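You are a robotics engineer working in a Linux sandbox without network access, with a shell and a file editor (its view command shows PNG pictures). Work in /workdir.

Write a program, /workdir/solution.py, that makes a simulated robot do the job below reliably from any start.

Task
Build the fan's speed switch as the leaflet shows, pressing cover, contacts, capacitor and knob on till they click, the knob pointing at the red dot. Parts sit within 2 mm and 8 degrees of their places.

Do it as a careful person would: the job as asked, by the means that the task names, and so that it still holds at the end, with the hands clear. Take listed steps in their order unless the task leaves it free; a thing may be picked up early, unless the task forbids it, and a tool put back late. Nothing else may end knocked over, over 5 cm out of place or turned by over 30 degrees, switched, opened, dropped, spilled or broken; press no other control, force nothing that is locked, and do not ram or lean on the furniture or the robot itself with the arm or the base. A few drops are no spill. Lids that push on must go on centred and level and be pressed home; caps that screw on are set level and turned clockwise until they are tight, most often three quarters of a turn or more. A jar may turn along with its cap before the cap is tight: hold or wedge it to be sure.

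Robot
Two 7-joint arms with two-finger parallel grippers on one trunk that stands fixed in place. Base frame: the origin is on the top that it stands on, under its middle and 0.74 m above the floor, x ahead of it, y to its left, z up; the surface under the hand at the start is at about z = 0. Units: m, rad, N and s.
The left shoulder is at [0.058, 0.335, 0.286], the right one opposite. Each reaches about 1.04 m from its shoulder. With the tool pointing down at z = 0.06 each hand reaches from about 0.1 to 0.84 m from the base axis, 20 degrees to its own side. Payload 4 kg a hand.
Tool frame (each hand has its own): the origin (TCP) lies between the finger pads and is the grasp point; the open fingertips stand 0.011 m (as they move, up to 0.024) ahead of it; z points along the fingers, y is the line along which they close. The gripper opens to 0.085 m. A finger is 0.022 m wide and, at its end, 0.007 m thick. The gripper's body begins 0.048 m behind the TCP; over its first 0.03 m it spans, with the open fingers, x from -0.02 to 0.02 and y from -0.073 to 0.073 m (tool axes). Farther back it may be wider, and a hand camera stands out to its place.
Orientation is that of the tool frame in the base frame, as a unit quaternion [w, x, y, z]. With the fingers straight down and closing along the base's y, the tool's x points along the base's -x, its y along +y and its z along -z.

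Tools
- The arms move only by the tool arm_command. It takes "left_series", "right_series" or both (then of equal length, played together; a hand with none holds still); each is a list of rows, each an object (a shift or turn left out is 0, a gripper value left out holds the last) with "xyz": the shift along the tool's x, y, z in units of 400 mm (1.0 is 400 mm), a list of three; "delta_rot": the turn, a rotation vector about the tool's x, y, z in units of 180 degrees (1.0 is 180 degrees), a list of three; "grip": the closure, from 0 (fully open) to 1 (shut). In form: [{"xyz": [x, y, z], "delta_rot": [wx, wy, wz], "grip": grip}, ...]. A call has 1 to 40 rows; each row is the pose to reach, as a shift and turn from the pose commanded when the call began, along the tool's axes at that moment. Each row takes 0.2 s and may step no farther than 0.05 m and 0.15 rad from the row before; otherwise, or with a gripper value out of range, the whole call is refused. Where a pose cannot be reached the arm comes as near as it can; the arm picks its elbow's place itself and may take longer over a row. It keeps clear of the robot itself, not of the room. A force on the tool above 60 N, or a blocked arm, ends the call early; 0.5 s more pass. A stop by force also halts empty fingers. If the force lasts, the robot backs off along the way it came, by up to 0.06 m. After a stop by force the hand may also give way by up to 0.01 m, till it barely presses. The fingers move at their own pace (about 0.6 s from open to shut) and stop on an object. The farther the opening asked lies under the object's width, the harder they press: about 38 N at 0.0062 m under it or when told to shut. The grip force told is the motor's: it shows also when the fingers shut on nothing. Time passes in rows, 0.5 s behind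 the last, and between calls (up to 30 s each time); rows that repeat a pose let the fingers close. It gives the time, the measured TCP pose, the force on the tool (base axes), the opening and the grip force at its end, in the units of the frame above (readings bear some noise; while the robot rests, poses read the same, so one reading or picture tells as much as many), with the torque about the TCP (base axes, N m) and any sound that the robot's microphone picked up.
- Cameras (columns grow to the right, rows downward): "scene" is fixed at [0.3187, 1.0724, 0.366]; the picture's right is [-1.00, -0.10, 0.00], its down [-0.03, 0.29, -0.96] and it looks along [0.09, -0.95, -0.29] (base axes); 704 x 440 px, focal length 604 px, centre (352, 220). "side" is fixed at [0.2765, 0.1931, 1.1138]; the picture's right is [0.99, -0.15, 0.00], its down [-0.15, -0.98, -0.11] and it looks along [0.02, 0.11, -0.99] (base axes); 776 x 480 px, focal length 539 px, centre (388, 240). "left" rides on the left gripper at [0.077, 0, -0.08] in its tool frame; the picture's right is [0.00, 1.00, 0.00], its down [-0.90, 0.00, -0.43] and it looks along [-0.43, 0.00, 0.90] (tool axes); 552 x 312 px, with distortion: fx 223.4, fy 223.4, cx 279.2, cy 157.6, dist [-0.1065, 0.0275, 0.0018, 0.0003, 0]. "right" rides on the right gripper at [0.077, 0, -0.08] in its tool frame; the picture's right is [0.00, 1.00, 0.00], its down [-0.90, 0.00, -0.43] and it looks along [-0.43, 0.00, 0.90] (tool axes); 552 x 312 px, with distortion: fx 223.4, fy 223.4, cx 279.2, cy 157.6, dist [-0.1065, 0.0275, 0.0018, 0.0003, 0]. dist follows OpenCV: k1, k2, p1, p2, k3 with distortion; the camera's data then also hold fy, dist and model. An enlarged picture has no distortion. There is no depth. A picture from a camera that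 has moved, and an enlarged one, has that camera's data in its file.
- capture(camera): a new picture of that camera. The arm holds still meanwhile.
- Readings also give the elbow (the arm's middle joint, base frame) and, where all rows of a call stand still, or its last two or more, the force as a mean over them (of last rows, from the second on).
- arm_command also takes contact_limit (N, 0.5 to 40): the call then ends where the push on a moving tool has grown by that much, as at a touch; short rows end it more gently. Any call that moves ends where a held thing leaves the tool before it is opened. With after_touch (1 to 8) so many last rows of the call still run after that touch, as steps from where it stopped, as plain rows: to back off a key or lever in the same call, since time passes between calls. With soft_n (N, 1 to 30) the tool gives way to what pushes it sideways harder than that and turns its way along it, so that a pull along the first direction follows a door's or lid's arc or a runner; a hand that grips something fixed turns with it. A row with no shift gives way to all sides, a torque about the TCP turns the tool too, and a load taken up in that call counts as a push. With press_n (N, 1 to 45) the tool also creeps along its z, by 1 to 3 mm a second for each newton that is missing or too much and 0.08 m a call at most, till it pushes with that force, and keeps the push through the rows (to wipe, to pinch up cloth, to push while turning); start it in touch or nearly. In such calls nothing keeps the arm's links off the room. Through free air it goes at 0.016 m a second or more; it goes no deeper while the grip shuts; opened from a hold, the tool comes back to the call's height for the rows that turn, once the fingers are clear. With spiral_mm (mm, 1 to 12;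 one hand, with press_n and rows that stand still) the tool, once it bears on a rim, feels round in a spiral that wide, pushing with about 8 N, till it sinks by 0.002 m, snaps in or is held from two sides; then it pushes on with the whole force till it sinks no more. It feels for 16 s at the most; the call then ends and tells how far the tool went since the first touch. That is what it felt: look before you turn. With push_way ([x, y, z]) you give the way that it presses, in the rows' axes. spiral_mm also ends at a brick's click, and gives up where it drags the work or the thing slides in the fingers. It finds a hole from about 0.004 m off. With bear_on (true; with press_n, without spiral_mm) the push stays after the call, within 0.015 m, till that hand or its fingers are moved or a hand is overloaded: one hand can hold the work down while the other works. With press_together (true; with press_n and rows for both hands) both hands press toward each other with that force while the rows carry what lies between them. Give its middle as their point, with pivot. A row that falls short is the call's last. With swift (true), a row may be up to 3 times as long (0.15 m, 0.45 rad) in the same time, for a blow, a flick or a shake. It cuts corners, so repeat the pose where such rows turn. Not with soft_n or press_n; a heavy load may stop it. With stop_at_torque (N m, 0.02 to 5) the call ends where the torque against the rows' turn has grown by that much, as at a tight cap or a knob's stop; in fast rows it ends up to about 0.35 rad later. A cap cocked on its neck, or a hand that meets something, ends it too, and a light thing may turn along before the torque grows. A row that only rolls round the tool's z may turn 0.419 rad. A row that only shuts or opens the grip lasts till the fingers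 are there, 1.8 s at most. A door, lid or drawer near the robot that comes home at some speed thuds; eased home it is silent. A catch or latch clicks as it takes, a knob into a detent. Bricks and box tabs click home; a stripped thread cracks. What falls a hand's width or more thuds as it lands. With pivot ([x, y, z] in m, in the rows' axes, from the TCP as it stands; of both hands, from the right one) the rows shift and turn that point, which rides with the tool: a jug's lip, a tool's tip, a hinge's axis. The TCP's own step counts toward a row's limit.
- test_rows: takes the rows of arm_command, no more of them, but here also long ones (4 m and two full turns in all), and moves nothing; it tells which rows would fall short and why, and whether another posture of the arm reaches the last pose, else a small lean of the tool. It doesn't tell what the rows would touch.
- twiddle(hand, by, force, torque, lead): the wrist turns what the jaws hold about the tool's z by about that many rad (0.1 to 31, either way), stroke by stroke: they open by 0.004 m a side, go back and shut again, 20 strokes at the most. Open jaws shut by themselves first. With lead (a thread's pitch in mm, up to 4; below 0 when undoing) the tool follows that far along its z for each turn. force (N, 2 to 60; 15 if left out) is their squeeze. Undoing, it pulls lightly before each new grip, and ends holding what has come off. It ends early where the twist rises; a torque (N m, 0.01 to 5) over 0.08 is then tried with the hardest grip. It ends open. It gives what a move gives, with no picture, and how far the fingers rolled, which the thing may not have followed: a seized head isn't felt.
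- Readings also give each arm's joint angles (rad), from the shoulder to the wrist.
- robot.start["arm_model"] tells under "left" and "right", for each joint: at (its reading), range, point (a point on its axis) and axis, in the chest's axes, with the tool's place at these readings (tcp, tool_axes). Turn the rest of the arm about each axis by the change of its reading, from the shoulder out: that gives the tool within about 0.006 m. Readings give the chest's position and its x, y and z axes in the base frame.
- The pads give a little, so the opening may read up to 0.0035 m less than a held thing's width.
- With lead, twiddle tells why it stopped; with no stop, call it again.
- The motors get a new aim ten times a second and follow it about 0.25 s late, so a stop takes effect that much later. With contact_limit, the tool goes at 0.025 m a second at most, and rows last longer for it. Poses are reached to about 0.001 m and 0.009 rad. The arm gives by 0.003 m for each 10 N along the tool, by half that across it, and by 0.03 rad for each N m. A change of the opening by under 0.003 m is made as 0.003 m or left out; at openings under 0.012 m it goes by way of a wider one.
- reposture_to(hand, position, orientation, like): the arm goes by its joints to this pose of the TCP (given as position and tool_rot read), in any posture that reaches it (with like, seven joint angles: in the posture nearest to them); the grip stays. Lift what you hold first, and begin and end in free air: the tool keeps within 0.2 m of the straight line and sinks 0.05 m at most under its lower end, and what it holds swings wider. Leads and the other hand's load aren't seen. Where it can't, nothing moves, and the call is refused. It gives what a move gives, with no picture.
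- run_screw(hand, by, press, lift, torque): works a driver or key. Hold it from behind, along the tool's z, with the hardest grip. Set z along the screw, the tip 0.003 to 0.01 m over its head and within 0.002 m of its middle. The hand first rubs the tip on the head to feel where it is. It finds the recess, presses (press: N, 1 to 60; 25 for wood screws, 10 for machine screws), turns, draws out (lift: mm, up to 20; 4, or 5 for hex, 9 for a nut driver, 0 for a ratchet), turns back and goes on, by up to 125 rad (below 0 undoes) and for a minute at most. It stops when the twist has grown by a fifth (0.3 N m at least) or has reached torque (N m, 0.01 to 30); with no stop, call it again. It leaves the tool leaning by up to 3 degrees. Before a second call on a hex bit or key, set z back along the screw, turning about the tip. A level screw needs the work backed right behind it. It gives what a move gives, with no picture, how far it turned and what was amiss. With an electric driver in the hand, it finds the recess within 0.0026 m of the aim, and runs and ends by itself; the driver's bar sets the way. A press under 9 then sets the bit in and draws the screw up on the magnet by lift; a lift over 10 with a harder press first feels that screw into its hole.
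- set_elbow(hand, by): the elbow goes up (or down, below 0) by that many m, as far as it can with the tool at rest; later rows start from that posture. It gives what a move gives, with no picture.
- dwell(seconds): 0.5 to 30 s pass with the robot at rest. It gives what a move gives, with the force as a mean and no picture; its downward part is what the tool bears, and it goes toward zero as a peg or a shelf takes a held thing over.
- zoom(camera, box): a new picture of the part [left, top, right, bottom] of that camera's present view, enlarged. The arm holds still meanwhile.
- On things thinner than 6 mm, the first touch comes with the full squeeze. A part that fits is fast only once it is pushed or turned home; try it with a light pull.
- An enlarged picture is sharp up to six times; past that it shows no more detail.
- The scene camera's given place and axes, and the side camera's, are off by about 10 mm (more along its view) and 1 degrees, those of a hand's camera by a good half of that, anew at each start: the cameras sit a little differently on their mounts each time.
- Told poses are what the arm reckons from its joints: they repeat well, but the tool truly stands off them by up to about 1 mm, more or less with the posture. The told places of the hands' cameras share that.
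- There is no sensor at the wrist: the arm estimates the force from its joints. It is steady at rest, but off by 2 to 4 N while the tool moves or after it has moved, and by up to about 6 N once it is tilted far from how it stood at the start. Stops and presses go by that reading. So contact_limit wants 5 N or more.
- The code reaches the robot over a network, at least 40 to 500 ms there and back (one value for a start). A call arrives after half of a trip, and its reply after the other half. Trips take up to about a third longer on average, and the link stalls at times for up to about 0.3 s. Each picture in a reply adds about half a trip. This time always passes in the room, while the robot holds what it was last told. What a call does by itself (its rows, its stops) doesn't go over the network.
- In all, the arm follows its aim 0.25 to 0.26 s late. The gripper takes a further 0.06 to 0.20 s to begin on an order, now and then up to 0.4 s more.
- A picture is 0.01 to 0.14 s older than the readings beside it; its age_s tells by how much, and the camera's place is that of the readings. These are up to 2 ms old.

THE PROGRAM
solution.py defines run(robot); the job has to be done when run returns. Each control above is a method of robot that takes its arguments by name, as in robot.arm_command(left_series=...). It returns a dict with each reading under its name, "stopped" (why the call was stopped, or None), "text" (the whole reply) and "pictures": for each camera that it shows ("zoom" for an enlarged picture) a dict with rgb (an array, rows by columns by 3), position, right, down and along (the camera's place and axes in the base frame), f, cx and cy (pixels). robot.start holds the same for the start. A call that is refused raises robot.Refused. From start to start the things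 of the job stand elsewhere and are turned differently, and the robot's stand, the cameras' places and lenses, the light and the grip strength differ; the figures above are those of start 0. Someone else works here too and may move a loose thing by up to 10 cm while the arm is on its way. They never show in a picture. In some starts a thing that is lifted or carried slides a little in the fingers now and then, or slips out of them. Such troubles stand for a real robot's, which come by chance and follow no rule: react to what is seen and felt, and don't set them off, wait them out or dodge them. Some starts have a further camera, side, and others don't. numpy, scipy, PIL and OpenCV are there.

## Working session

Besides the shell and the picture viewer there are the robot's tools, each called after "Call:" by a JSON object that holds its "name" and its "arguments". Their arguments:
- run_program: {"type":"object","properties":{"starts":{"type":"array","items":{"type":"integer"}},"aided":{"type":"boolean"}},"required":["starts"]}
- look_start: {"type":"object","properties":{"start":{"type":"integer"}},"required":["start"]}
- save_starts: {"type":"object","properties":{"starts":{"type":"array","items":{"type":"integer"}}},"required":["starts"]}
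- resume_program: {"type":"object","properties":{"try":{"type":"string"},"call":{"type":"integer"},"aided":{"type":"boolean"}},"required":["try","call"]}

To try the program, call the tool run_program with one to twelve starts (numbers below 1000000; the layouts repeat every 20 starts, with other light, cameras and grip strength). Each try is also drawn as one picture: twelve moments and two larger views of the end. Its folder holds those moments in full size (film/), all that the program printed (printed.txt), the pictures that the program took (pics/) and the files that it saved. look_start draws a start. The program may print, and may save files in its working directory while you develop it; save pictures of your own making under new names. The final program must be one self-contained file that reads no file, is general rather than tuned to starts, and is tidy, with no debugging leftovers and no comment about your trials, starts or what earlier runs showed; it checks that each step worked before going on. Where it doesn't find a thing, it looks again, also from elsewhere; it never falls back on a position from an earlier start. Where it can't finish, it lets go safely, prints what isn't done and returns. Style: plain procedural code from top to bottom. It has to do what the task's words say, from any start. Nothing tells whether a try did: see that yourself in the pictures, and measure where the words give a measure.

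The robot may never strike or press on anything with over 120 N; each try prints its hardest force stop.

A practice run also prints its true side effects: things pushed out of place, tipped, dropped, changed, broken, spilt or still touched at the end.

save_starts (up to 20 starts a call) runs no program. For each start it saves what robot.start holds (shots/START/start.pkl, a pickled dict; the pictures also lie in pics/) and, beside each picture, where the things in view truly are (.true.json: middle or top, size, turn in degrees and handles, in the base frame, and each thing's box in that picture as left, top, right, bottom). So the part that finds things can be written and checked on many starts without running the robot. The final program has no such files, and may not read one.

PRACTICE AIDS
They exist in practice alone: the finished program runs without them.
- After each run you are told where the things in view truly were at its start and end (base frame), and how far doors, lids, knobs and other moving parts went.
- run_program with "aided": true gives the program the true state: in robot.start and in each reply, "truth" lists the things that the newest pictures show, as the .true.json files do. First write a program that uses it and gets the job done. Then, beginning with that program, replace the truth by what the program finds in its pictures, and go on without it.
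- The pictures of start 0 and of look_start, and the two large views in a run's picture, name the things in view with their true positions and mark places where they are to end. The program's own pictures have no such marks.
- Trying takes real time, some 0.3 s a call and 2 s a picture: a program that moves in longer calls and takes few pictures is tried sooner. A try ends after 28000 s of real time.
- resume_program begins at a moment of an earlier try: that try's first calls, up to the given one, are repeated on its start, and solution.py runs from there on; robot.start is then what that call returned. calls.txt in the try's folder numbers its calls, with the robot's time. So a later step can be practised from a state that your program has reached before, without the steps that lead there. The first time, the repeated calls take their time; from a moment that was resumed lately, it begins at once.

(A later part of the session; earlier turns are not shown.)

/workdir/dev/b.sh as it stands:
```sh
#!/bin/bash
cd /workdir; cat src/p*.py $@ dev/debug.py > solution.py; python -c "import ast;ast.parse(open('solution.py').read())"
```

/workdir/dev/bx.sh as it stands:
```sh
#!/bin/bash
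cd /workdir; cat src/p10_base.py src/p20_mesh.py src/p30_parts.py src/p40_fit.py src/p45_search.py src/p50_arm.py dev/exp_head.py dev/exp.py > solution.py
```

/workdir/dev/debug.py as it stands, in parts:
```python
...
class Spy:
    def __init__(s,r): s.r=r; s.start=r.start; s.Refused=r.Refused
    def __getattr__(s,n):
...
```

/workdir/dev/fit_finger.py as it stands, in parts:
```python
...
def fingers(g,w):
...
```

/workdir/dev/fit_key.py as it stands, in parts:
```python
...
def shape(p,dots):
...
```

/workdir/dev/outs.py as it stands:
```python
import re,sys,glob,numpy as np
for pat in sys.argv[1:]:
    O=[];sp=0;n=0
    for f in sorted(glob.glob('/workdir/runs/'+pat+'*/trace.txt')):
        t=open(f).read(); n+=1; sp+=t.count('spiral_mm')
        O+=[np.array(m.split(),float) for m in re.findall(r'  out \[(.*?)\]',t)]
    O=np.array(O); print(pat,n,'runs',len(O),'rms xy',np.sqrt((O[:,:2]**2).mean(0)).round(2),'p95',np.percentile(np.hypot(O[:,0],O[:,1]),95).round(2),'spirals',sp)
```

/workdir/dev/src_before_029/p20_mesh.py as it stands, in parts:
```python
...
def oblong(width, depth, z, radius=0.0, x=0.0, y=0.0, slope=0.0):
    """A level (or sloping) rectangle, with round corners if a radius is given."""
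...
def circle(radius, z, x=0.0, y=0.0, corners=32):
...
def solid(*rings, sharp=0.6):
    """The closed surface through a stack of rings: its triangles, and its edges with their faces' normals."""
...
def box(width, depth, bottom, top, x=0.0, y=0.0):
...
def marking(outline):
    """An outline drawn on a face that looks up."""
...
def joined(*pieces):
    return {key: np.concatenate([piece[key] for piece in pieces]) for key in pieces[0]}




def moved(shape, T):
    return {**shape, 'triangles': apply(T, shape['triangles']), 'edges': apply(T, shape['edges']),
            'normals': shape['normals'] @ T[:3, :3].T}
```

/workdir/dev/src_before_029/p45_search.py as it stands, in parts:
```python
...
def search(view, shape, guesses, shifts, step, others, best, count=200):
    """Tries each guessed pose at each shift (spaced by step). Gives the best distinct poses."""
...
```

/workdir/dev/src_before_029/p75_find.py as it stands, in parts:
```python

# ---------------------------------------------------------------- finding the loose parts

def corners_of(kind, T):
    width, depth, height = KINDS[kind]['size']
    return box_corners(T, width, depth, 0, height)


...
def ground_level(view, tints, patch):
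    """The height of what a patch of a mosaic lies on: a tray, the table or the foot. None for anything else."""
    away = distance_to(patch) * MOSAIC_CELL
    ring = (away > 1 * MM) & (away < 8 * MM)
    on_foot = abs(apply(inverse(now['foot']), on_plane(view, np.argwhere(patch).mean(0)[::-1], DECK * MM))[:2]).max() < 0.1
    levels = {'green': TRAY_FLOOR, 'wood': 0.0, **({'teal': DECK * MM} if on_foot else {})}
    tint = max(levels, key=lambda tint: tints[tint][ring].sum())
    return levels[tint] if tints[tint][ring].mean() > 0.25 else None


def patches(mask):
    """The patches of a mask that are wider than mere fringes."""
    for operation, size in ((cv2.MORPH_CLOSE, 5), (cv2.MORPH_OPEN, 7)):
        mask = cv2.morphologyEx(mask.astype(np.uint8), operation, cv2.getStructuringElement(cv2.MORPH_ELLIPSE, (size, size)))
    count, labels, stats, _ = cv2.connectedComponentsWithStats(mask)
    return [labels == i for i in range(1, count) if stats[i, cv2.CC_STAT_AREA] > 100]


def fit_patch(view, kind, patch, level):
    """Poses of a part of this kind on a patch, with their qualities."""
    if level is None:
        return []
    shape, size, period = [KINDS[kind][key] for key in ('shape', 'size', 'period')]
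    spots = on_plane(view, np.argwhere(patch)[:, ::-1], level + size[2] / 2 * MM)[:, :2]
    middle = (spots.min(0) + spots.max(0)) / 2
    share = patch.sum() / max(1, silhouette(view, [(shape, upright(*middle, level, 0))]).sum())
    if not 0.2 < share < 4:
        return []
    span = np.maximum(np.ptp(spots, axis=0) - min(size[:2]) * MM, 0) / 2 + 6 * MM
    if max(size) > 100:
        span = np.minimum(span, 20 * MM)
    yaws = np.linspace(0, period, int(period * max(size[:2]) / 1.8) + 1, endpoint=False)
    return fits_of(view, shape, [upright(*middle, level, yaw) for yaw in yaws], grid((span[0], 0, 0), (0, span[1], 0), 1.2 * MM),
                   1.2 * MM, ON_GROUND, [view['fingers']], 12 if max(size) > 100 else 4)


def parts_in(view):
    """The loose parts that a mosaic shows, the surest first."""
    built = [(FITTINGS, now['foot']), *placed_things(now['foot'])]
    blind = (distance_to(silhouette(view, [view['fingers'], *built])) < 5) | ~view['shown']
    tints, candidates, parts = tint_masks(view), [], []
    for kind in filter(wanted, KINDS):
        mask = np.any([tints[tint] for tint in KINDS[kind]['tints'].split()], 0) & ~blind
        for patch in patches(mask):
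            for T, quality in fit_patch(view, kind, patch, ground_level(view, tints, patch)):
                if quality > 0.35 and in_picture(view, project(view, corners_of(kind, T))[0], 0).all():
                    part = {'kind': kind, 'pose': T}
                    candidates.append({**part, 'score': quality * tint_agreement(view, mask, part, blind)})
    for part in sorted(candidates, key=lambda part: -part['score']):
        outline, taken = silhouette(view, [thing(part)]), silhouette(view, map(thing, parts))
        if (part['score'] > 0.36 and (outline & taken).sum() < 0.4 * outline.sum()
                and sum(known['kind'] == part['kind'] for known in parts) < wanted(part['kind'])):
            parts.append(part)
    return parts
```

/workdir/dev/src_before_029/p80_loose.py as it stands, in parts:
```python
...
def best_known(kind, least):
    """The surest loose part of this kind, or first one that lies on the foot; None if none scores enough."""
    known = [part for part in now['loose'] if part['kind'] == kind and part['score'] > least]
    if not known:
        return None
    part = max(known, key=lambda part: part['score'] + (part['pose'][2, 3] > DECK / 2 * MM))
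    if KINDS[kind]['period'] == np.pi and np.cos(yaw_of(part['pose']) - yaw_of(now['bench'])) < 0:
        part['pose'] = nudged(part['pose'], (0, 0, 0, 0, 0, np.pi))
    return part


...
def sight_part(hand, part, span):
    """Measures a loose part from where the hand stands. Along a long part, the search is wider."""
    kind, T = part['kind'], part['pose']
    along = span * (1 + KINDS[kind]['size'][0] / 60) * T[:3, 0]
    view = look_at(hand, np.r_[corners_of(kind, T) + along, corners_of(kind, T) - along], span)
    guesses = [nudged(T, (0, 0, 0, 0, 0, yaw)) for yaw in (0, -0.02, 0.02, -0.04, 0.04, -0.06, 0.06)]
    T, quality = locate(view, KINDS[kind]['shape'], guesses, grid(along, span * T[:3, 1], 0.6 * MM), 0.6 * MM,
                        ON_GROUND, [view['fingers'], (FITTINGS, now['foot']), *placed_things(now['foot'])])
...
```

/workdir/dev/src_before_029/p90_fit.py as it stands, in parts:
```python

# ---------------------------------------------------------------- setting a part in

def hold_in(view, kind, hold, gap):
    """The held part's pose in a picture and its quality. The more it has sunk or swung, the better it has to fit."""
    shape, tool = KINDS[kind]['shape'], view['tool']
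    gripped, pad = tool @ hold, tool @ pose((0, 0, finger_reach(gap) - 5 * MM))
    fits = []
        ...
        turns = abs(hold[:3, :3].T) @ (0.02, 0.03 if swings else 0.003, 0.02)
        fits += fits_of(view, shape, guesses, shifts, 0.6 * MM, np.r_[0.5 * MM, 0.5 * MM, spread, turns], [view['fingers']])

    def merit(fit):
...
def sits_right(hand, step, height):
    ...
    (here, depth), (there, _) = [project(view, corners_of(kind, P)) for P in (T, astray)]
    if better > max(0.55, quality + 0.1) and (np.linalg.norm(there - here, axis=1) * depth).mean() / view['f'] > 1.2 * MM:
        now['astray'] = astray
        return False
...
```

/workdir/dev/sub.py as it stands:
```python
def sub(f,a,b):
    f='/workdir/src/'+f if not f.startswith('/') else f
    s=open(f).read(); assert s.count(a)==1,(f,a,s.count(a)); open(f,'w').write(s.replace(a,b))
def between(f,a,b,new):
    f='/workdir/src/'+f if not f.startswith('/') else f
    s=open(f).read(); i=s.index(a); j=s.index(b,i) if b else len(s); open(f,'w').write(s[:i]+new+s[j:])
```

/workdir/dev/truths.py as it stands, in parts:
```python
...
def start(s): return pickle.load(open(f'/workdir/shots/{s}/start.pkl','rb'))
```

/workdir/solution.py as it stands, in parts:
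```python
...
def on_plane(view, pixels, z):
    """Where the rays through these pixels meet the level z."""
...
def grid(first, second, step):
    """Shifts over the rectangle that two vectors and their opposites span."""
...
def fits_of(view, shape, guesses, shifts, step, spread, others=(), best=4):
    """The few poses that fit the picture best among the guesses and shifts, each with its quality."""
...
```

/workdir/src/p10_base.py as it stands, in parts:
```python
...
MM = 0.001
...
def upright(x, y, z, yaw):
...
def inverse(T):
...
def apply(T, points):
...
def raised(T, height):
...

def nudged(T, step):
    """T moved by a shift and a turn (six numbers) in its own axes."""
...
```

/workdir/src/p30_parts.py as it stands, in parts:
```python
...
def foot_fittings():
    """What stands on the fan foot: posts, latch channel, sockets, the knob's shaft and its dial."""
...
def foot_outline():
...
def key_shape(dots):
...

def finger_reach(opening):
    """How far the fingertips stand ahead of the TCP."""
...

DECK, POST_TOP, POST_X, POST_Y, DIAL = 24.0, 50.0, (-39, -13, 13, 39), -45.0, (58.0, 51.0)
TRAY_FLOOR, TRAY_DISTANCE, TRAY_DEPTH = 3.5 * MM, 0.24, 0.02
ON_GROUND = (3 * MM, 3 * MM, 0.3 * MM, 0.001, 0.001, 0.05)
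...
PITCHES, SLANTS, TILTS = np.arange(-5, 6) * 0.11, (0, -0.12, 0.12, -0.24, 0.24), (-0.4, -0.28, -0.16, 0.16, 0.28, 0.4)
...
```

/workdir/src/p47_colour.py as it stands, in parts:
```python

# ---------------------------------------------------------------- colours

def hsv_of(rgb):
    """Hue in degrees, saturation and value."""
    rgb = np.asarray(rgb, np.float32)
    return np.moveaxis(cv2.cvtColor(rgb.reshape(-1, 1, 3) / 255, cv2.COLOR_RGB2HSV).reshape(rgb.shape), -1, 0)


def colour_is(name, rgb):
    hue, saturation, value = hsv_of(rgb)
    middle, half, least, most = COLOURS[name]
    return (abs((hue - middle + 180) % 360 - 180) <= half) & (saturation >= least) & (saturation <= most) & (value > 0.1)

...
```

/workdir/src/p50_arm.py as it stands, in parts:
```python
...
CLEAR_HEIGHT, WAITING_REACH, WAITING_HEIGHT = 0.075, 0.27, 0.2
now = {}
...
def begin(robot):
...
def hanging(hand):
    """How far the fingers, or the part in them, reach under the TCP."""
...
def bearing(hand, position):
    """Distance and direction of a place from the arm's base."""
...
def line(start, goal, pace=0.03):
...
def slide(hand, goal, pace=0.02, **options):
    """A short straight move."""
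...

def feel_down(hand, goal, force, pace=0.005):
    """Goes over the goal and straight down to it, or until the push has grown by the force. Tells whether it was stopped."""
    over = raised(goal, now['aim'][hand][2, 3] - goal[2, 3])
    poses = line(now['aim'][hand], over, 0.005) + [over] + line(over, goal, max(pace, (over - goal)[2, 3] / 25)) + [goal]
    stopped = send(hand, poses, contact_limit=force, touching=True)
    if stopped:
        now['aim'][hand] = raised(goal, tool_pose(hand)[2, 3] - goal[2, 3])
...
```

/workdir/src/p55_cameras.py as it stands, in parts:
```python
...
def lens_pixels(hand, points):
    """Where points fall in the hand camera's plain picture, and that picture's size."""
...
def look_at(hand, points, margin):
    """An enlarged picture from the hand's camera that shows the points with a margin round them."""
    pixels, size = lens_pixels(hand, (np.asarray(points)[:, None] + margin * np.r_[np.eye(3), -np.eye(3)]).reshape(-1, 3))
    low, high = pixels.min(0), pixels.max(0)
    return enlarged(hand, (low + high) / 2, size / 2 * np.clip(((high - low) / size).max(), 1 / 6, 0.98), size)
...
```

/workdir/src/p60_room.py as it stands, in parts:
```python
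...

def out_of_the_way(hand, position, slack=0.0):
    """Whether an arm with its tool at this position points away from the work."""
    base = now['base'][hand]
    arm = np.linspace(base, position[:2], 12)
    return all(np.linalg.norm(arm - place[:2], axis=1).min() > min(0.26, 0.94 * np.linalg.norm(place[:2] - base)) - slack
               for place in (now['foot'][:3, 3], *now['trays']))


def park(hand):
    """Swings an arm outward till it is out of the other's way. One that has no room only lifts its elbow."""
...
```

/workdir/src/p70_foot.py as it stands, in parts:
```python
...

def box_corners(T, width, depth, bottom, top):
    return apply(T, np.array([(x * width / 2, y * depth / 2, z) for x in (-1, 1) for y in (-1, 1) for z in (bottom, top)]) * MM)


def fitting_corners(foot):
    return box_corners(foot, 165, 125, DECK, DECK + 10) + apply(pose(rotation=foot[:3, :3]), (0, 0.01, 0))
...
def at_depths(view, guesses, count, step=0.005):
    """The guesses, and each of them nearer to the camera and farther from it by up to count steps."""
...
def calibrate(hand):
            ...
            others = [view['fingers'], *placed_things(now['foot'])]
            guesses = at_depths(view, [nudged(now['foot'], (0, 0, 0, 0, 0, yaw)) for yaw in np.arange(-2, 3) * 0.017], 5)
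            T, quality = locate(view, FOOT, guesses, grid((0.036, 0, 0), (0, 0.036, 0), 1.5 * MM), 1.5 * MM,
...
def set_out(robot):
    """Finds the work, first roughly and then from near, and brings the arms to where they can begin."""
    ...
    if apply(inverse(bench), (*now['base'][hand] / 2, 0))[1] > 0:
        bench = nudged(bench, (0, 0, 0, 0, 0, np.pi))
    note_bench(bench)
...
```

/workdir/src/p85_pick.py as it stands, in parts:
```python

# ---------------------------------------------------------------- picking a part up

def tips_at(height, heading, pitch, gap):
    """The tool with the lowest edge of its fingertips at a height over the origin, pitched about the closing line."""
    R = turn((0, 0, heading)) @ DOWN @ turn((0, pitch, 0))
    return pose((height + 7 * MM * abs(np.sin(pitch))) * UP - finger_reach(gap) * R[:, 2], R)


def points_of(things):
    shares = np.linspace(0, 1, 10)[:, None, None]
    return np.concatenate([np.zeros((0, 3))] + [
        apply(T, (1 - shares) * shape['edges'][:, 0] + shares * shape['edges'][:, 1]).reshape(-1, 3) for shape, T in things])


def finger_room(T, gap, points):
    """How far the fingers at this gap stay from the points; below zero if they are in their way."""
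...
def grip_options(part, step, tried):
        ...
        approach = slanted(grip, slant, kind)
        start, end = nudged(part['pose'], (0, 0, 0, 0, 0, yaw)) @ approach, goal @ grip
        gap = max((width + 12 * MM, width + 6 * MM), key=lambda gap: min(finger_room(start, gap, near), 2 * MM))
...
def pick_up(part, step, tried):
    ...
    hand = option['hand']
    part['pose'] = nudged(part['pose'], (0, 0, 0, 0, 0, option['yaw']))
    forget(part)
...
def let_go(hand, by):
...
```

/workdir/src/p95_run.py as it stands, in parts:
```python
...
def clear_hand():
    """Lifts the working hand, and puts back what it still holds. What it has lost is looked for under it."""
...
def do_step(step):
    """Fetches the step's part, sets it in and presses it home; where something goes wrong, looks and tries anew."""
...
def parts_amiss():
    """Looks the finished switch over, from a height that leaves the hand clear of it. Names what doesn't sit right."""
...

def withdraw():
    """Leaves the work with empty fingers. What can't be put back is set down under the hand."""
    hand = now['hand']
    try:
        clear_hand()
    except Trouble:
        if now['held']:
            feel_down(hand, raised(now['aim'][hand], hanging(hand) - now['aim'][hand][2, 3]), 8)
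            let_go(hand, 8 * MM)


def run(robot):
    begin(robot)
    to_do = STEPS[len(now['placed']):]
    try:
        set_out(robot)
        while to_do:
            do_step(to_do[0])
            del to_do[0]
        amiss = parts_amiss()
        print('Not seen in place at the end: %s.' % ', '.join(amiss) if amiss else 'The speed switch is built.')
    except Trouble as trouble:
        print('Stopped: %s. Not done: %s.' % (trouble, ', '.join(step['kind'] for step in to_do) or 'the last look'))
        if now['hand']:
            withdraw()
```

```bash
cd /workdir; python dev/outs.py 028 033; grep -H "leant\|TROUBLE\|stops so far\|above 60\|over 60" runs/033_*/trace.txt | sed -E 's/ el \[[^]]*\] [0-9.]+ q7 [-0-9.]+//; s/ +/ /g' | cut -c1-330; grep -H "rms" runs/033_*/trace.txt | cut -c1-45 | awk '{printf "%s ",$3}'; echo; python - <<'E'
import re,glob,numpy as np
for f in sorted(glob.glob('/workdir/runs/03[23]*/trace.txt')+glob.glob('/workdir/runs/028*/trace.txt')):
    kind=None
    for ln in open(f):
        if ln.startswith('====='): kind=ln.split(' t ')[0][6:]
        m=re.match(r'  hold \[(.*?)\] \[(.*?)\]',ln)
        if m:
            d=np.array(m[1].split(),float); r=np.array(m[2].split(),float)
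            if np.linalg.norm(d)>1.3 or np.linalg.norm(r)>60: print(f.split('/')[-2],kind,d,r)
E
```

```text
028 10 runs 260 rms xy [0.42 0.42] p95 0.99 spirals 28
033 10 runs 300 rms xy [0.39 0.34] p95 0.91 spirals 28
runs/033_start467/trace.txt: send l press_home 5 {'press_n': 36} to [468.2 216.6 66. ] err [ 3.4 -0.6 10.7] F [-0.5, 1.2, 0.3] op 0.0 ['heard: snap', 'stops so far: 1, the hardest at 60 N', 'stopped in row 3 (left hand): the force on the tool passed its limit at 60 N (the readings are from after the stop); the commanded pose is 
runs/033_start467/trace.txt: send l lift_clear 4 to [471.6 216. 100. ] err [1. 0.1 0.4] F [0.8, 1.3, -0.6] op 0.0 ['stops so far: 1, the hardest at 60 N'] t 502.8
runs/033_start467/trace.txt: send l pick_up 8 gap 0.0435 to [300.8 105.4 100.2] err [-1.2 -0.2 -0.8] F [0.1, 1.6, -0.3] op 0.0432 ['stops so far: 1, the hardest at 60 N'] t 505.7
runs/033_start467/trace.txt: send l pick_up 7 gap 0.0435 to [174. 23.6 100. ] err [-0.1 0.2 -0.7] F [0.1, 1.3, 1.3] op 0.0432 ['stops so far: 1, the hardest at 60 N'] t 507.9
runs/033_start467/trace.txt: send l pick_up 17 {'contact_limit': 10} to [173.8 23.3 32.1] err [ 0.3 -0.1 0.1] F [-1.0, 2.2, -0.9] op 0.0432 ['stops so far: 1, the hardest at 60 N'] t 512.5
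runs/033_start467/trace.txt: send l pick_up 2 gap 0.0000 to [173.8 23.3 32.1] err [ 0.3 -0. 0. ] F [-1.0, 2.2, -0.4] op 0.032 ['stops so far: 1, the hardest at 60 N'] t 514.8
runs/033_start467/trace.txt: send l hover 8 to [230.9 49.1 103.9] err [ 0.3 0.4 -0.1] F [0.1, -0.2, -0.7] op 0.032 ['stops so far: 1, the hardest at 60 N'] t 517.1
runs/033_start467/trace.txt: send l hover 7 to [402.3 126.4 103.9] err [ 0.6 0.2 -0.5] F [-0.6, 0.9, -1.1] op 0.032 ['stops so far: 1, the hardest at 60 N'] t 519.2
runs/033_start467/trace.txt: send l hover 10 {'contact_limit': 10} to [401.7 126.8 70.4] err [ 0.1 -0.1 0.2] F [0.4, 0.3, 0.4] op 0.032 ['stops so far: 1, the hardest at 60 N'] t 522.4
runs/033_start467/trace.txt: send l set_in 11 {'contact_limit': 10} to [401.5 126.8 51.7] err [-0.1 0.2 2.5] F [-2.0, 1.7, 6.5] op 0.032 ['stops so far: 1, the hardest at 60 N'] t 526.2
runs/033_start467/trace.txt: send l let_go 2 gap 0.0380 to [401.5 126.8 51.7] err [-0.2 0.3 2.6] F [-2.0, 1.6, 1.4] op 0.0376 ['stops so far: 1, the hardest at 60 N'] t 527.9
runs/033_start467/trace.txt: send l lift_clear 6 to [401.5 126.8 100. ] err [ 0.3 -0. 0.4] F [-1.3, 2.3, -0.5] op 0.0376 ['stops so far: 1, the hardest at 60 N'] t 529.9
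runs/033_start467/trace.txt: send l press_home 2 gap 0.0000 to [400.9 127. 100. ] err [-0.7 -0.3 0. ] F [-1.1, 0.9, -0.2] op 0.0 ['stops so far: 1, the hardest at 60 N'] t 531.9
runs/033_start467/trace.txt: send l press_home 15 {'contact_limit': 7} to [400.8 127. 58.6] err [-0.2 0. 9.8] F [-1.3, 1.7, 0.0] op 0.0 ['stops so far: 1, the hardest at 60 N', "stopped in row 13 (left hand): the force on the tool changed by as much as was asked; the commanded pose now lies on the row's line, as far along as the
runs/033_start467/trace.txt: send l press_home 5 {'press_n': 16} to [400.8 127. 68.4] err [-0.2 0. -1.6] F [-0.4, 0.6, 17.4] op 0.0 ['heard: snap', 'stops so far: 1, the hardest at 60 N'] t 537.4
runs/033_start467/trace.txt: send l lift_clear 6 to [398.9 128.4 100. ] err [-0. 0.2 1. ] F [1.4, 1.2, 0.0] op 0.0 ['stops so far: 1, the hardest at 60 N'] t 539.4
runs/033_start467/trace.txt: send l go_over 6 gap 0.0850 to [428.1 204.1 150. ] err [ 0.3 -0. -0.3] F [1.6, 1.1, -2.1] op 0.0852 ['stops so far: 1, the hardest at 60 N'] t 541.7
runs/033_start477/trace.txt:!!! TROUBLE sight_part the spring is not where it was
0.40 0.29 0.23 0.24 0.18 0.25 0.31 0.55 0.41 0.16 0.35 0.34 0.31 0.35 0.27 
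028_start441 5 red key [-0.3  0.   1.5] [1.6 5.1 2.4]
028_start445 2 spring [0.7 0.2 1.3] [-4.1 16.5  0.3]
028_start448 13 capacitor [ 0.9 -0.1  2.2] [ 3.9 24.6  3.3]
028_start458 6 white key [0.2 0.1 1.3] [ 0.9 -1.1  0.1]
028_start458 13 capacitor [-0.8  0.   1.2] [ 3.4 -6.8  2.6]
028_start458 14 knob [-0.5  0.1  1.6] [ -1.4 -10.    2.6]
028_start459 7 yellow key [0.1 0.2 2.7] [ 3.8 -0.6  0.7]
028_start459 9 cover [-1.4  0.  -0.9] [ -5.9   9.8 -11.3]
028_start459 13 capacitor [-1.2 -0.   1.9] [-2.  -4.1  5.7]
028_start459 14 knob [-1.2  0.  -0.8] [-1.5 -2.4  2.5]
033_start446 3 spring [-1.   0.2  0.2] [  5.7 -84.3   0.8]
033_start446 8 blue key [0.5 0.1 1.5] [ 2.1 -0.6  5.7]
033_start461 1 spring [0.  0.  0.3] [ 7.3 90.7 -0.7]
033_start461 13 capacitor [-0.2 -0.1  1.4] [ 0.4 -7.7  7.6]
033_start464 4 spring [-0.6  0.1  1.2] [19.3 -0.3 -1.8]
```

```bash
cd /workdir && grep -H "passed its limit" runs/*/trace.txt | sed -E 's/ el \[[^]]*\] [0-9.]+ q7 [-0-9.]+//; s/ +/ /g; s/runs\///; s/\/trace.txt//' | sed -E "s/'stopped in.*//" | cut -c1-210; python - <<'E'
import re,glob,collections
C=collections.defaultdict(list)
for f in sorted(glob.glob('/workdir/runs/0[23]*/trace.txt')):
    kind=None
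    for ln in open(f):
        if ln.startswith('====='): kind=ln.split()[2]
        if 'heard: snap' in ln:
            m=re.search(r"'press_n': (\d+)",ln); C[kind].append(m[1] if m else ('touch' if 'contact_limit' in ln else '55'))
for k,v in C.items(): print(k,sorted(collections.Counter(v).items()))
E
grep -n -B8 -A3 "passed its limit" runs/033_start467/trace.txt | sed -E 's/ el \[[^]]*\] [0-9.]+ q7 [-0-9.]+//; s/ +/ /g' | cut -c1-200
```

```text
008_start0: send 6 None {'press_n': 40} goal [347. 141.4 52.5] err [-0.3 0.1 -4.7] F [1.6, 0.2, 1.8] open 0.032 38.6 stopped in row 5 (left hand): the force on the tool passed its limit at 60 N (the readings ar
024_start419: send l press_home 5 {'press_n': 36} to [244.4 172.2 71. ] err [ 1.1 -1.1 6.1] F [1.0, 0.4, 1.5] op 0.0 ['heard: snap', 'stops so far: 1, the hardest at 60 N', 
025_start439: send l press_home 5 {'press_n': 36} to [244.2 172.3 69.4] err [ 1.6 -1.7 7.3] F [1.4, 0.1, 1.3] op 0.0 ['heard: snap', 'stops so far: 1, the hardest at 60 N', 
033_start467: send l press_home 5 {'press_n': 36} to [468.2 216.6 66. ] err [ 3.4 -0.6 10.7] F [-0.5, 1.2, 0.3] op 0.0 ['heard: snap', 'stops so far: 1, the hardest at 60 N', 
cover [('16', 19), ('26', 23), ('touch', 1)]
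contact [('12', 9), ('16', 38), ('26', 63), ('36', 1), ('55', 1), ('touch', 2)]
capacitor [('16', 3), ('26', 19), ('36', 14), ('45', 1)]
knob [('16', 4), ('26', 25), ('36', 7), ('45', 1)]
374- locate#110 sits_right capacitor q 0.91 d [ 0.6 0.2 6.4 0.2 2. -3. ] 0.1s
375- sits True
376- choose press_home left cost 0.3 gap 0 lean [0. 0.] rolls [1.15] 0.7s
377- send l press_home 2 gap 0.0000 to [472.4 216.2 100. ] err [ 0.2 -0. 0. ] F [-0.2, 1.9, -0.2] op 0.0 t 493.5
378- locate#111 sight_foot FITTINGS q 0.79 d [-0. 0.2 0.1 -0. 0. 0.1] 0.1s
379- send l press_home 12 {'contact_limit': 7} to [472.7 216.1 68.9] err [ 0.3 -0.3 14.5] F [-0.7, 0.6, 2.3] op 0.0 ["stopped in row 10 (left hand): the force on the tool changed by as much as was ask
380- send l press_home 5 {'press_n': 16} to [472.7 216.1 83.4] err [-0.7 0.2 -1.3] F [1.0, 1.2, 15.7] op 0.0 t 498.3
381- send l press_home 5 {'press_n': 26} to [470. 216.8 74.4] err [ 1.9 -1. 5.5] F [0.1, 1.7, 28.4] op 0.0 t 500.1
382: send l press_home 5 {'press_n': 36} to [468.2 216.6 66. ] err [ 3.4 -0.6 10.7] F [-0.5, 1.2, 0.3] op 0.0 ['heard: snap', 'stops so far: 1, the hardest at 60 N', 'stopped in row 3 (left hand): the
383- send l lift_clear 4 to [471.6 216. 100. ] err [1. 0.1 0.4] F [0.8, 1.3, -0.6] op 0.0 ['stops so far: 1, the hardest at 60 N'] t 502.8
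384-===== 14 knob t 502.8 call 314
385- choose pick_up left cost 0.2 gap 44 lean [0. 0.] rolls [ 0.52 -0.15] 0.8s
```

```bash
cd /workdir && cat src/p*.py > /tmp/all.py && awk 'length>120{print FILENAME":"FNR": "length}' src/p*.py; python -m pyflakes /tmp/all.py 2>&1 | head; python -m pycodestyle --max-line-length=120 /tmp/all.py 2>&1 | head -30; python - <<'E'
import re,ast
s=open('/tmp/all.py').read(); t=ast.parse(s)
names=[n.name for n in t.body if isinstance(n,(ast.FunctionDef,ast.ClassDef))]
for n in t.body:
    if isinstance(n,ast.Assign):
        for x in ast.walk(n.targets[0]):
            if isinstance(x,ast.Name): names.append(x.id)
print([n for n in names if len(re.findall(r'\b'+n+r'\b',s))<2])
E
```

```text
src/p30_parts.py:64: 130
src/p30_parts.py:68: 124
src/p30_parts.py:71: 121
src/p30_parts.py:73: 148
src/p30_parts.py:74: 126
src/p30_parts.py:79: 134
src/p47_colour.py:14: 121
src/p50_arm.py:175: 125
src/p50_arm.py:177: 121
src/p55_cameras.py:51: 122
src/p60_room.py:65: 121
src/p70_foot.py:6: 128
src/p70_foot.py:103: 121
src/p75_find.py:33: 123
src/p75_find.py:42: 125
src/p75_find.py:61: 129
src/p85_pick.py:14: 125
src/p90_fit.py:15: 124
src/p90_fit.py:97: 122
python3.13: No module named pyflakes
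python3.13: No module named pycodestyle
['run']
```

```bash
cd /workdir && python - <<'E'
import sys; sys.path.insert(0,'dev')
from sub import *
sub('p20_mesh.py',"for key in pieces[0]}\n\n\n\n\n","for key in pieces[0]}\n\n\n") if "\n\n\n\n\ndef moved" in open('src/p20_mesh.py').read() else None
s=open('src/p30_parts.py').read()
head=s[:s.index('DECK, POST_TOP')]
consts='''

# ---------------------------------------------------------------- the parts and the leaflet's steps

DECK, POST_TOP, POST_X, POST_Y, DIAL = 24.0, 50.0, (-39, -13, 13, 39), -45.0, (58.0, 51.0)
TRAY_FLOOR, TRAY_DISTANCE, TRAY_DEPTH, TRAY_COLOUR = 3.5 * MM, 0.24, 0.02, (150, 170, 145)
FRONT_AND_BACK, SIDES, ALL_ROUND = (0, np.pi), (np.pi / 2, -np.pi / 2), np.arange(12) * np.pi / 6


'''
tail='''def bar_shape():
    return joined(box(104, 10, 0, 2), box(104, 2.3, 2, 10.2), *[box(13, 2.3, 10.2, 15.9, x=x) for x in POST_X])


def cover_shape():
    return joined(solid(oblong(120, 57, 0, 4), oblong(120, 57, 19.8, 4)),
                  *[marking(oblong(17.2, 26.2, 19.8, 4, x=x, y=-8)) for x in POST_X])


def contact_shape():
    return joined(box(12, 14, 0, 15.6), *[box(7, 0.9, 15.6, 23.5, y=y) for y in (3.5, -3.5)])


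def knob_shape():
    return joined(solid(circle(15.7, 0), circle(15.6, 17.2), circle(14.05, 18.7), sharp=0.5),
                  marking(oblong(2.7, 12, 18.7, y=-7)))


FITTINGS = foot_fittings()
FOOT = joined(FITTINGS, foot_outline())
KEYS = {'red key': 'red', 'white key': 'grey', 'yellow key': 'yellow', 'blue key': 'blue'}

# period: the turn after which the part looks the same; grips: the tool's headings at which it can be held;
# width: its width between the fingers; tip: the height of the fingertips over its underside.
KINDS = {
    'latch bar': dict(shape=bar_shape(), size=(104, 10, 16), period=np.pi, tints='grey dark',
                      grips=FRONT_AND_BACK, width=2.4, tip=6),
    'spring': dict(shape=solid(circle(6.05, 0.8), circle(6.05, 12), circle(5, 12), circle(5, 0.8)),
                   size=(12, 12, 13), period=0, tints='grey dark', grips=FRONT_AND_BACK, width=12, tip=4),
    'cover': dict(shape=cover_shape(), size=(120, 57, 20), period=2 * np.pi, tints='grey',
                  grips=FRONT_AND_BACK, width=57, tip=9.5),
    'contact': dict(shape=contact_shape(), size=(12, 14, 24), period=np.pi, tints='brown yellow',
                    grips=SIDES, width=12, tip=10),
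    'capacitor': dict(shape=box(38.1, 20.1, 0, 27.8), size=(38, 20, 29), period=np.pi, tints='grey dark',
                      grips=FRONT_AND_BACK, width=20, tip=13),
    'knob': dict(shape=knob_shape(), size=(32, 32, 19), period=2 * np.pi, tints='cream glare',
                 grips=ALL_ROUND, width=31.5, tip=5),
    **{key: dict(shape=key_shape(dots), size=(20, 29, 25), period=np.pi, tints=tint,
                 grips=FRONT_AND_BACK, width=25, tip=10) for dots, (key, tint) in enumerate(KEYS.items())},
}

# place: on the foot; entry: the height over it at which the part meets its guide; guided: the height at which it
# can be let go; release: how far the fingers have room to open; thumbs: their gap for pressing it home.
STEPS = [
    dict(kind='latch bar', place=(0, -21, DECK), entry=4, guided=1.4, release=6),
    *[dict(kind='spring', place=(x, POST_Y, DECK), entry=26, guided=17, release=4) for x in POST_X],
    *[dict(kind=key, place=(x, POST_Y, DECK + 13), entry=13, guided=5, release=6) for key, x in zip(KEYS, POST_X)],
    dict(kind='cover', place=(0, -37, DECK), entry=38, guided=5, release=6, thumbs=47),
    *[dict(kind='contact', place=(x, 11, DECK), entry=7, guided=3.6, release=3.2, thumbs=0) for x in POST_X[1:]],
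    dict(kind='capacitor', place=(-56, 49, DECK), entry=8, guided=6.4, release=6, thumbs=0),
    dict(kind='knob', place=(*DIAL, DECK), entry=13, guided=6, release=6, thumbs=0),
]
'''
i=head.index('def finger_reach'); fingers=head[i:]; head=head[:i]
open('src/p30_parts.py','w').write(consts+head.lstrip('\n')+tail)
m=open('src/p20_mesh.py').read().rstrip('\n')+'\n\n\n'+fingers.rstrip('\n')+'\n'
open('src/p20_mesh.py','w').write(m)
sub('p47_colour.py',"# ---------------------------------------------------------------- colours\n\n","""# ---------------------------------------------------------------- colours

# Hue, its half range, and the least and most saturation.
COLOURS = {'teal': (189, 14, 0.45, 1), 'green': (108, 52, 0.09, 0.4)}
# Logarithms of red and of blue to green, taken against the trays' colour.
TINTS = {'green': (0, 0), 'grey': (0.11, 0.1), 'cream': (0.16, -0.05), 'wood': (0.31, -0.12), 'brown': (0.45, -0.2),
         'red': (0.9, 0), 'yellow': (0.32, -0.8), 'blue': (-0.15, 0.55), 'teal': (-0.7, 0.2)}


""")
sub('p47_colour.py',"    return (abs((hue - middle + 180) % 360 - 180) <= half) & (saturation >= least) & (saturation <= most) & (value > 0.1)",
"    off_hue = abs((hue - middle + 180) % 360 - 180)\n    return (off_hue <= half) & (saturation >= least) & (saturation <= most) & (value > 0.1)")
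sub('p75_find.py',"finding the loose parts\n\n","finding the loose parts\n\nON_GROUND = (3 * MM, 3 * MM, 0.3 * MM, 0.001, 0.001, 0.05)\n\n\n")
sub('p85_pick.py',"picking a part up\n\n","picking a part up\n\nPITCHES, SLANTS = np.arange(-5, 6) * 0.11, (0, -0.12, 0.12, -0.24, 0.24)\n\n\n")
sub('p90_fit.py',"setting a part in\n\n","setting a part in\n\nTILTS = (-0.4, -0.28, -0.16, 0.16, 0.28, 0.4)\n\n\n")
between('p50_arm.py','def feel_down','    stopped = send','''def feel_down(hand, goal, force, pace=0.005):
    """Goes over the goal and down to it, or until the push has grown by the force. Tells whether it was stopped."""
    over = raised(goal, now['aim'][hand][2, 3] - goal[2, 3])
    poses = line(now['aim'][hand], over, 0.005) + [over]
    poses += line(over, goal, max(pace, (over - goal)[2, 3] / 25)) + [goal]
''')
sub('p55_cameras.py',"    pixels, size = lens_pixels(hand, (np.asarray(points)[:, None] + margin * np.r_[np.eye(3), -np.eye(3)]).reshape(-1, 3))\n",
"    padded = np.asarray(points)[:, None] + margin * np.r_[np.eye(3), -np.eye(3)]\n    pixels, size = lens_pixels(hand, padded.reshape(-1, 3))\n")
between('p60_room.py','def out_of_the_way','def park','''def out_of_the_way(hand, position, slack=0.0):
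    """Whether an arm with its tool at this position points away from the work."""
    arm = np.linspace(now['base'][hand], position[:2], 12)
    return all(np.linalg.norm(arm - place[:2], axis=1).min() > min(0.26, 0.94 * bearing(hand, place)[0]) - slack
               for place in (now['foot'][:3, 3], *now['trays']))


''')
between('p70_foot.py','def box_corners','def fitting_corners','''def box_corners(T, width, depth, bottom, top):
    return apply(T, np.array(list(product((-width / 2, width / 2), (-depth / 2, depth / 2), (bottom, top)))) * MM)


''')
sub('p70_foot.py',"            guesses = at_depths(view, [nudged(now['foot'], (0, 0, 0, 0, 0, yaw)) for yaw in np.arange(-2, 3) * 0.017], 5)",
"            guesses = at_depths(view, [turned(now['foot'], yaw) for yaw in np.arange(-2, 3) * 0.017], 5)")
sub('p10_base.py',"def nudged(T, step):","def turned(T, yaw):\n    return T @ upright(0, 0, 0, yaw)\n\n\ndef nudged(T, step):")
sub('p70_foot.py',"nudged(bench, (0, 0, 0, 0, 0, np.pi))","turned(bench, np.pi)")
sub('p80_loose.py',"nudged(part['pose'], (0, 0, 0, 0, 0, np.pi))","turned(part['pose'], np.pi)")
sub('p80_loose.py',"nudged(T, (0, 0, 0, 0, 0, yaw))","turned(T, yaw)")
sub('p85_pick.py',"nudged(part['pose'], (0, 0, 0, 0, 0, yaw))","turned(part['pose'], yaw)")
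sub('p85_pick.py',"nudged(part['pose'], (0, 0, 0, 0, 0, option['yaw']))","turned(part['pose'], option['yaw'])")
sub('p75_find.py',"    on_foot = abs(apply(inverse(now['foot']), on_plane(view, np.argwhere(patch).mean(0)[::-1], DECK * MM))[:2]).max() < 0.1\n",
"    middle = on_plane(view, np.argwhere(patch).mean(0)[::-1], DECK * MM)\n    on_foot = abs(apply(inverse(now['foot']), middle)[:2]).max() < 0.1\n")
sub('p75_find.py',"        mask = cv2.morphologyEx(mask.astype(np.uint8), operation, cv2.getStructuringElement(cv2.MORPH_ELLIPSE, (size, size)))\n",
"        disc = cv2.getStructuringElement(cv2.MORPH_ELLIPSE, (size, size))\n        mask = cv2.morphologyEx(mask.astype(np.uint8), operation, disc)\n")
between('p75_find.py',"    return fits_of(view, shape, [upright(*middle","\n\n\ndef parts_in","""    guesses, shifts = [upright(*middle, level, yaw) for yaw in yaws], grid((span[0], 0, 0), (0, span[1], 0), 1.2 * MM)
    return fits_of(view, shape, guesses, shifts, 1.2 * MM, ON_GROUND, [view['fingers']], 12 if max(size) > 100 else 4)""")
between('p85_pick.py',"def points_of","def finger_room","""def points_of(things):
    edges = np.concatenate([apply(T, shape['edges']) for shape, T in things])
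    return np.linspace(edges[:, 0], edges[:, 1], 10).reshape(-1, 3)


""")
sub('p90_fit.py',"        fits += fits_of(view, shape, guesses, shifts, 0.6 * MM, np.r_[0.5 * MM, 0.5 * MM, spread, turns], [view['fingers']])\n",
"        spreads = np.r_[0.5 * MM, 0.5 * MM, spread, turns]\n        fits += fits_of(view, shape, guesses, shifts, 0.6 * MM, spreads, [view['fingers']])\n")
sub('p90_fit.py',"    if better > max(0.55, quality + 0.1) and (np.linalg.norm(there - here, axis=1) * depth).mean() / view['f'] > 1.2 * MM:\n",
"    apart = (np.linalg.norm(there - here, axis=1) * depth).mean() / view['f']\n    if better > max(0.55, quality + 0.1) and apart > 1.2 * MM:\n")
between('p95_run.py','def withdraw',None,'''def withdraw():
    """Leaves the work with empty fingers. What can't be put back is set down under the hand."""
    hand = now['hand']
    try:
        clear_hand()
    except Trouble:
        if now['held']:
            feel_down(hand, raised(now['aim'][hand], hanging(hand) - now['aim'][hand][2, 3]), 8)
            let_go(hand, 8 * MM)
    slide(hand, raised(now['aim'][hand], max(0.0, WAITING_HEIGHT - now['aim'][hand][2, 3])))


def run(robot):
    begin(robot)
    to_do = list(STEPS)
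    try:
        set_out(robot)
        while to_do:
            do_step(to_do[0])
            del to_do[0]
        amiss = parts_amiss()
        print('Not seen in place at the end: %s.' % ', '.join(amiss) if amiss else 'The speed switch is built.')
    except Trouble as trouble:
        print('Stopped: %s. Not done: %s.' % (trouble, ', '.join(step['kind'] for step in to_do) or 'the last look'))
    try:
        if now['hand']:
            withdraw()
    except Trouble as trouble:
        print('The hand could not withdraw: %s.' % trouble)
''')
import glob
fs=sorted(glob.glob('src/p*.py'))
for i,f in enumerate(fs):
    s=open(f).read().strip('\n')+'\n'
    open(f,'w').write(('\n\n' if i else '')+s)
E
cat > dev/res.sh <<'E'
#!/bin/bash
# res.sh rundir step : build for resume, print call
cd /workdir; dev/b.sh; sed -i "s/    to_do = list(STEPS)/    to_do = STEPS[len(now['placed']):]/" solution.py; echo "RESUME='/workdir/runs/$1/state$2.pkl'" >> solution.py; grep "===== $2 " runs/$1/trace.txt
E
awk 'length>120{print FILENAME":"FNR": "length}' src/p*.py; cat src/p*.py > /tmp/new.py; python - <<'E'
import re,numpy as np
s=open('/tmp/new.py').read(); print(len(s.split('\n')),'lines; 3+ blanks',len(re.findall(r'\n\n\n\n',s)),'def without 2 blanks',re.findall(r'[^\n]\n\n?(?:def|class) \w+',s))
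A={};B={}
exec(open('/tmp/all.py').read(),A); exec(s,B)
for k in A['KINDS']:
    a,b=A['KINDS'][k],B['KINDS'][k]
    assert all(np.array_equal(a['shape'][x],b['shape'][x]) for x in a['shape']) and all(np.all(a[x]==b[x]) for x in a if x!='shape'),k
assert list(A['KINDS'])==list(B['KINDS']) and A['STEPS']==B['STEPS']; print('same')
E
dev/b.sh; cd dev; python t_reach.py "[1,19]"
```

```text
1698 lines; 3+ blanks 0 def without 2 blanks ['s\n\ndef wrap', 's\n\ndef oblong', 's\n\ndef view_of', 's\n\ndef has_room', 't\n\ndef box_corners', 'b\n\ndef clear_hand']
same
-88.0 1 [0.232, -0.088] -101.0 r0/1 r0/3 r0/3 r0/3 r0/3 r0/0 r0/0 r0/0 r0/0 l0/4 l0/1 l0/4 l0/7 l0/0 l0/0
-90.0 19 [0.188, 0.124] -99.0 r1/2 r2/5 r1/4 r0/3 r0/3 r0/2 r2/3 r0/0 r1/1 r0/0^0 r0/1 r1/4 l0/7 l0/0 l0/0
```

```bash
cd /workdir && python - <<'E'
import sys; sys.path.insert(0,'dev')
from sub import *
sub('/workdir/dev/debug.py',"s.r=r; s.start=r.start; s.Refused=r.Refused","s.r=r; s.start=dict(r.start,pictures={k:v for k,v in r.start['pictures'].items() if k!='side'}); s.Refused=r.Refused")
E
dev/b.sh
```

```text
(no output)
```

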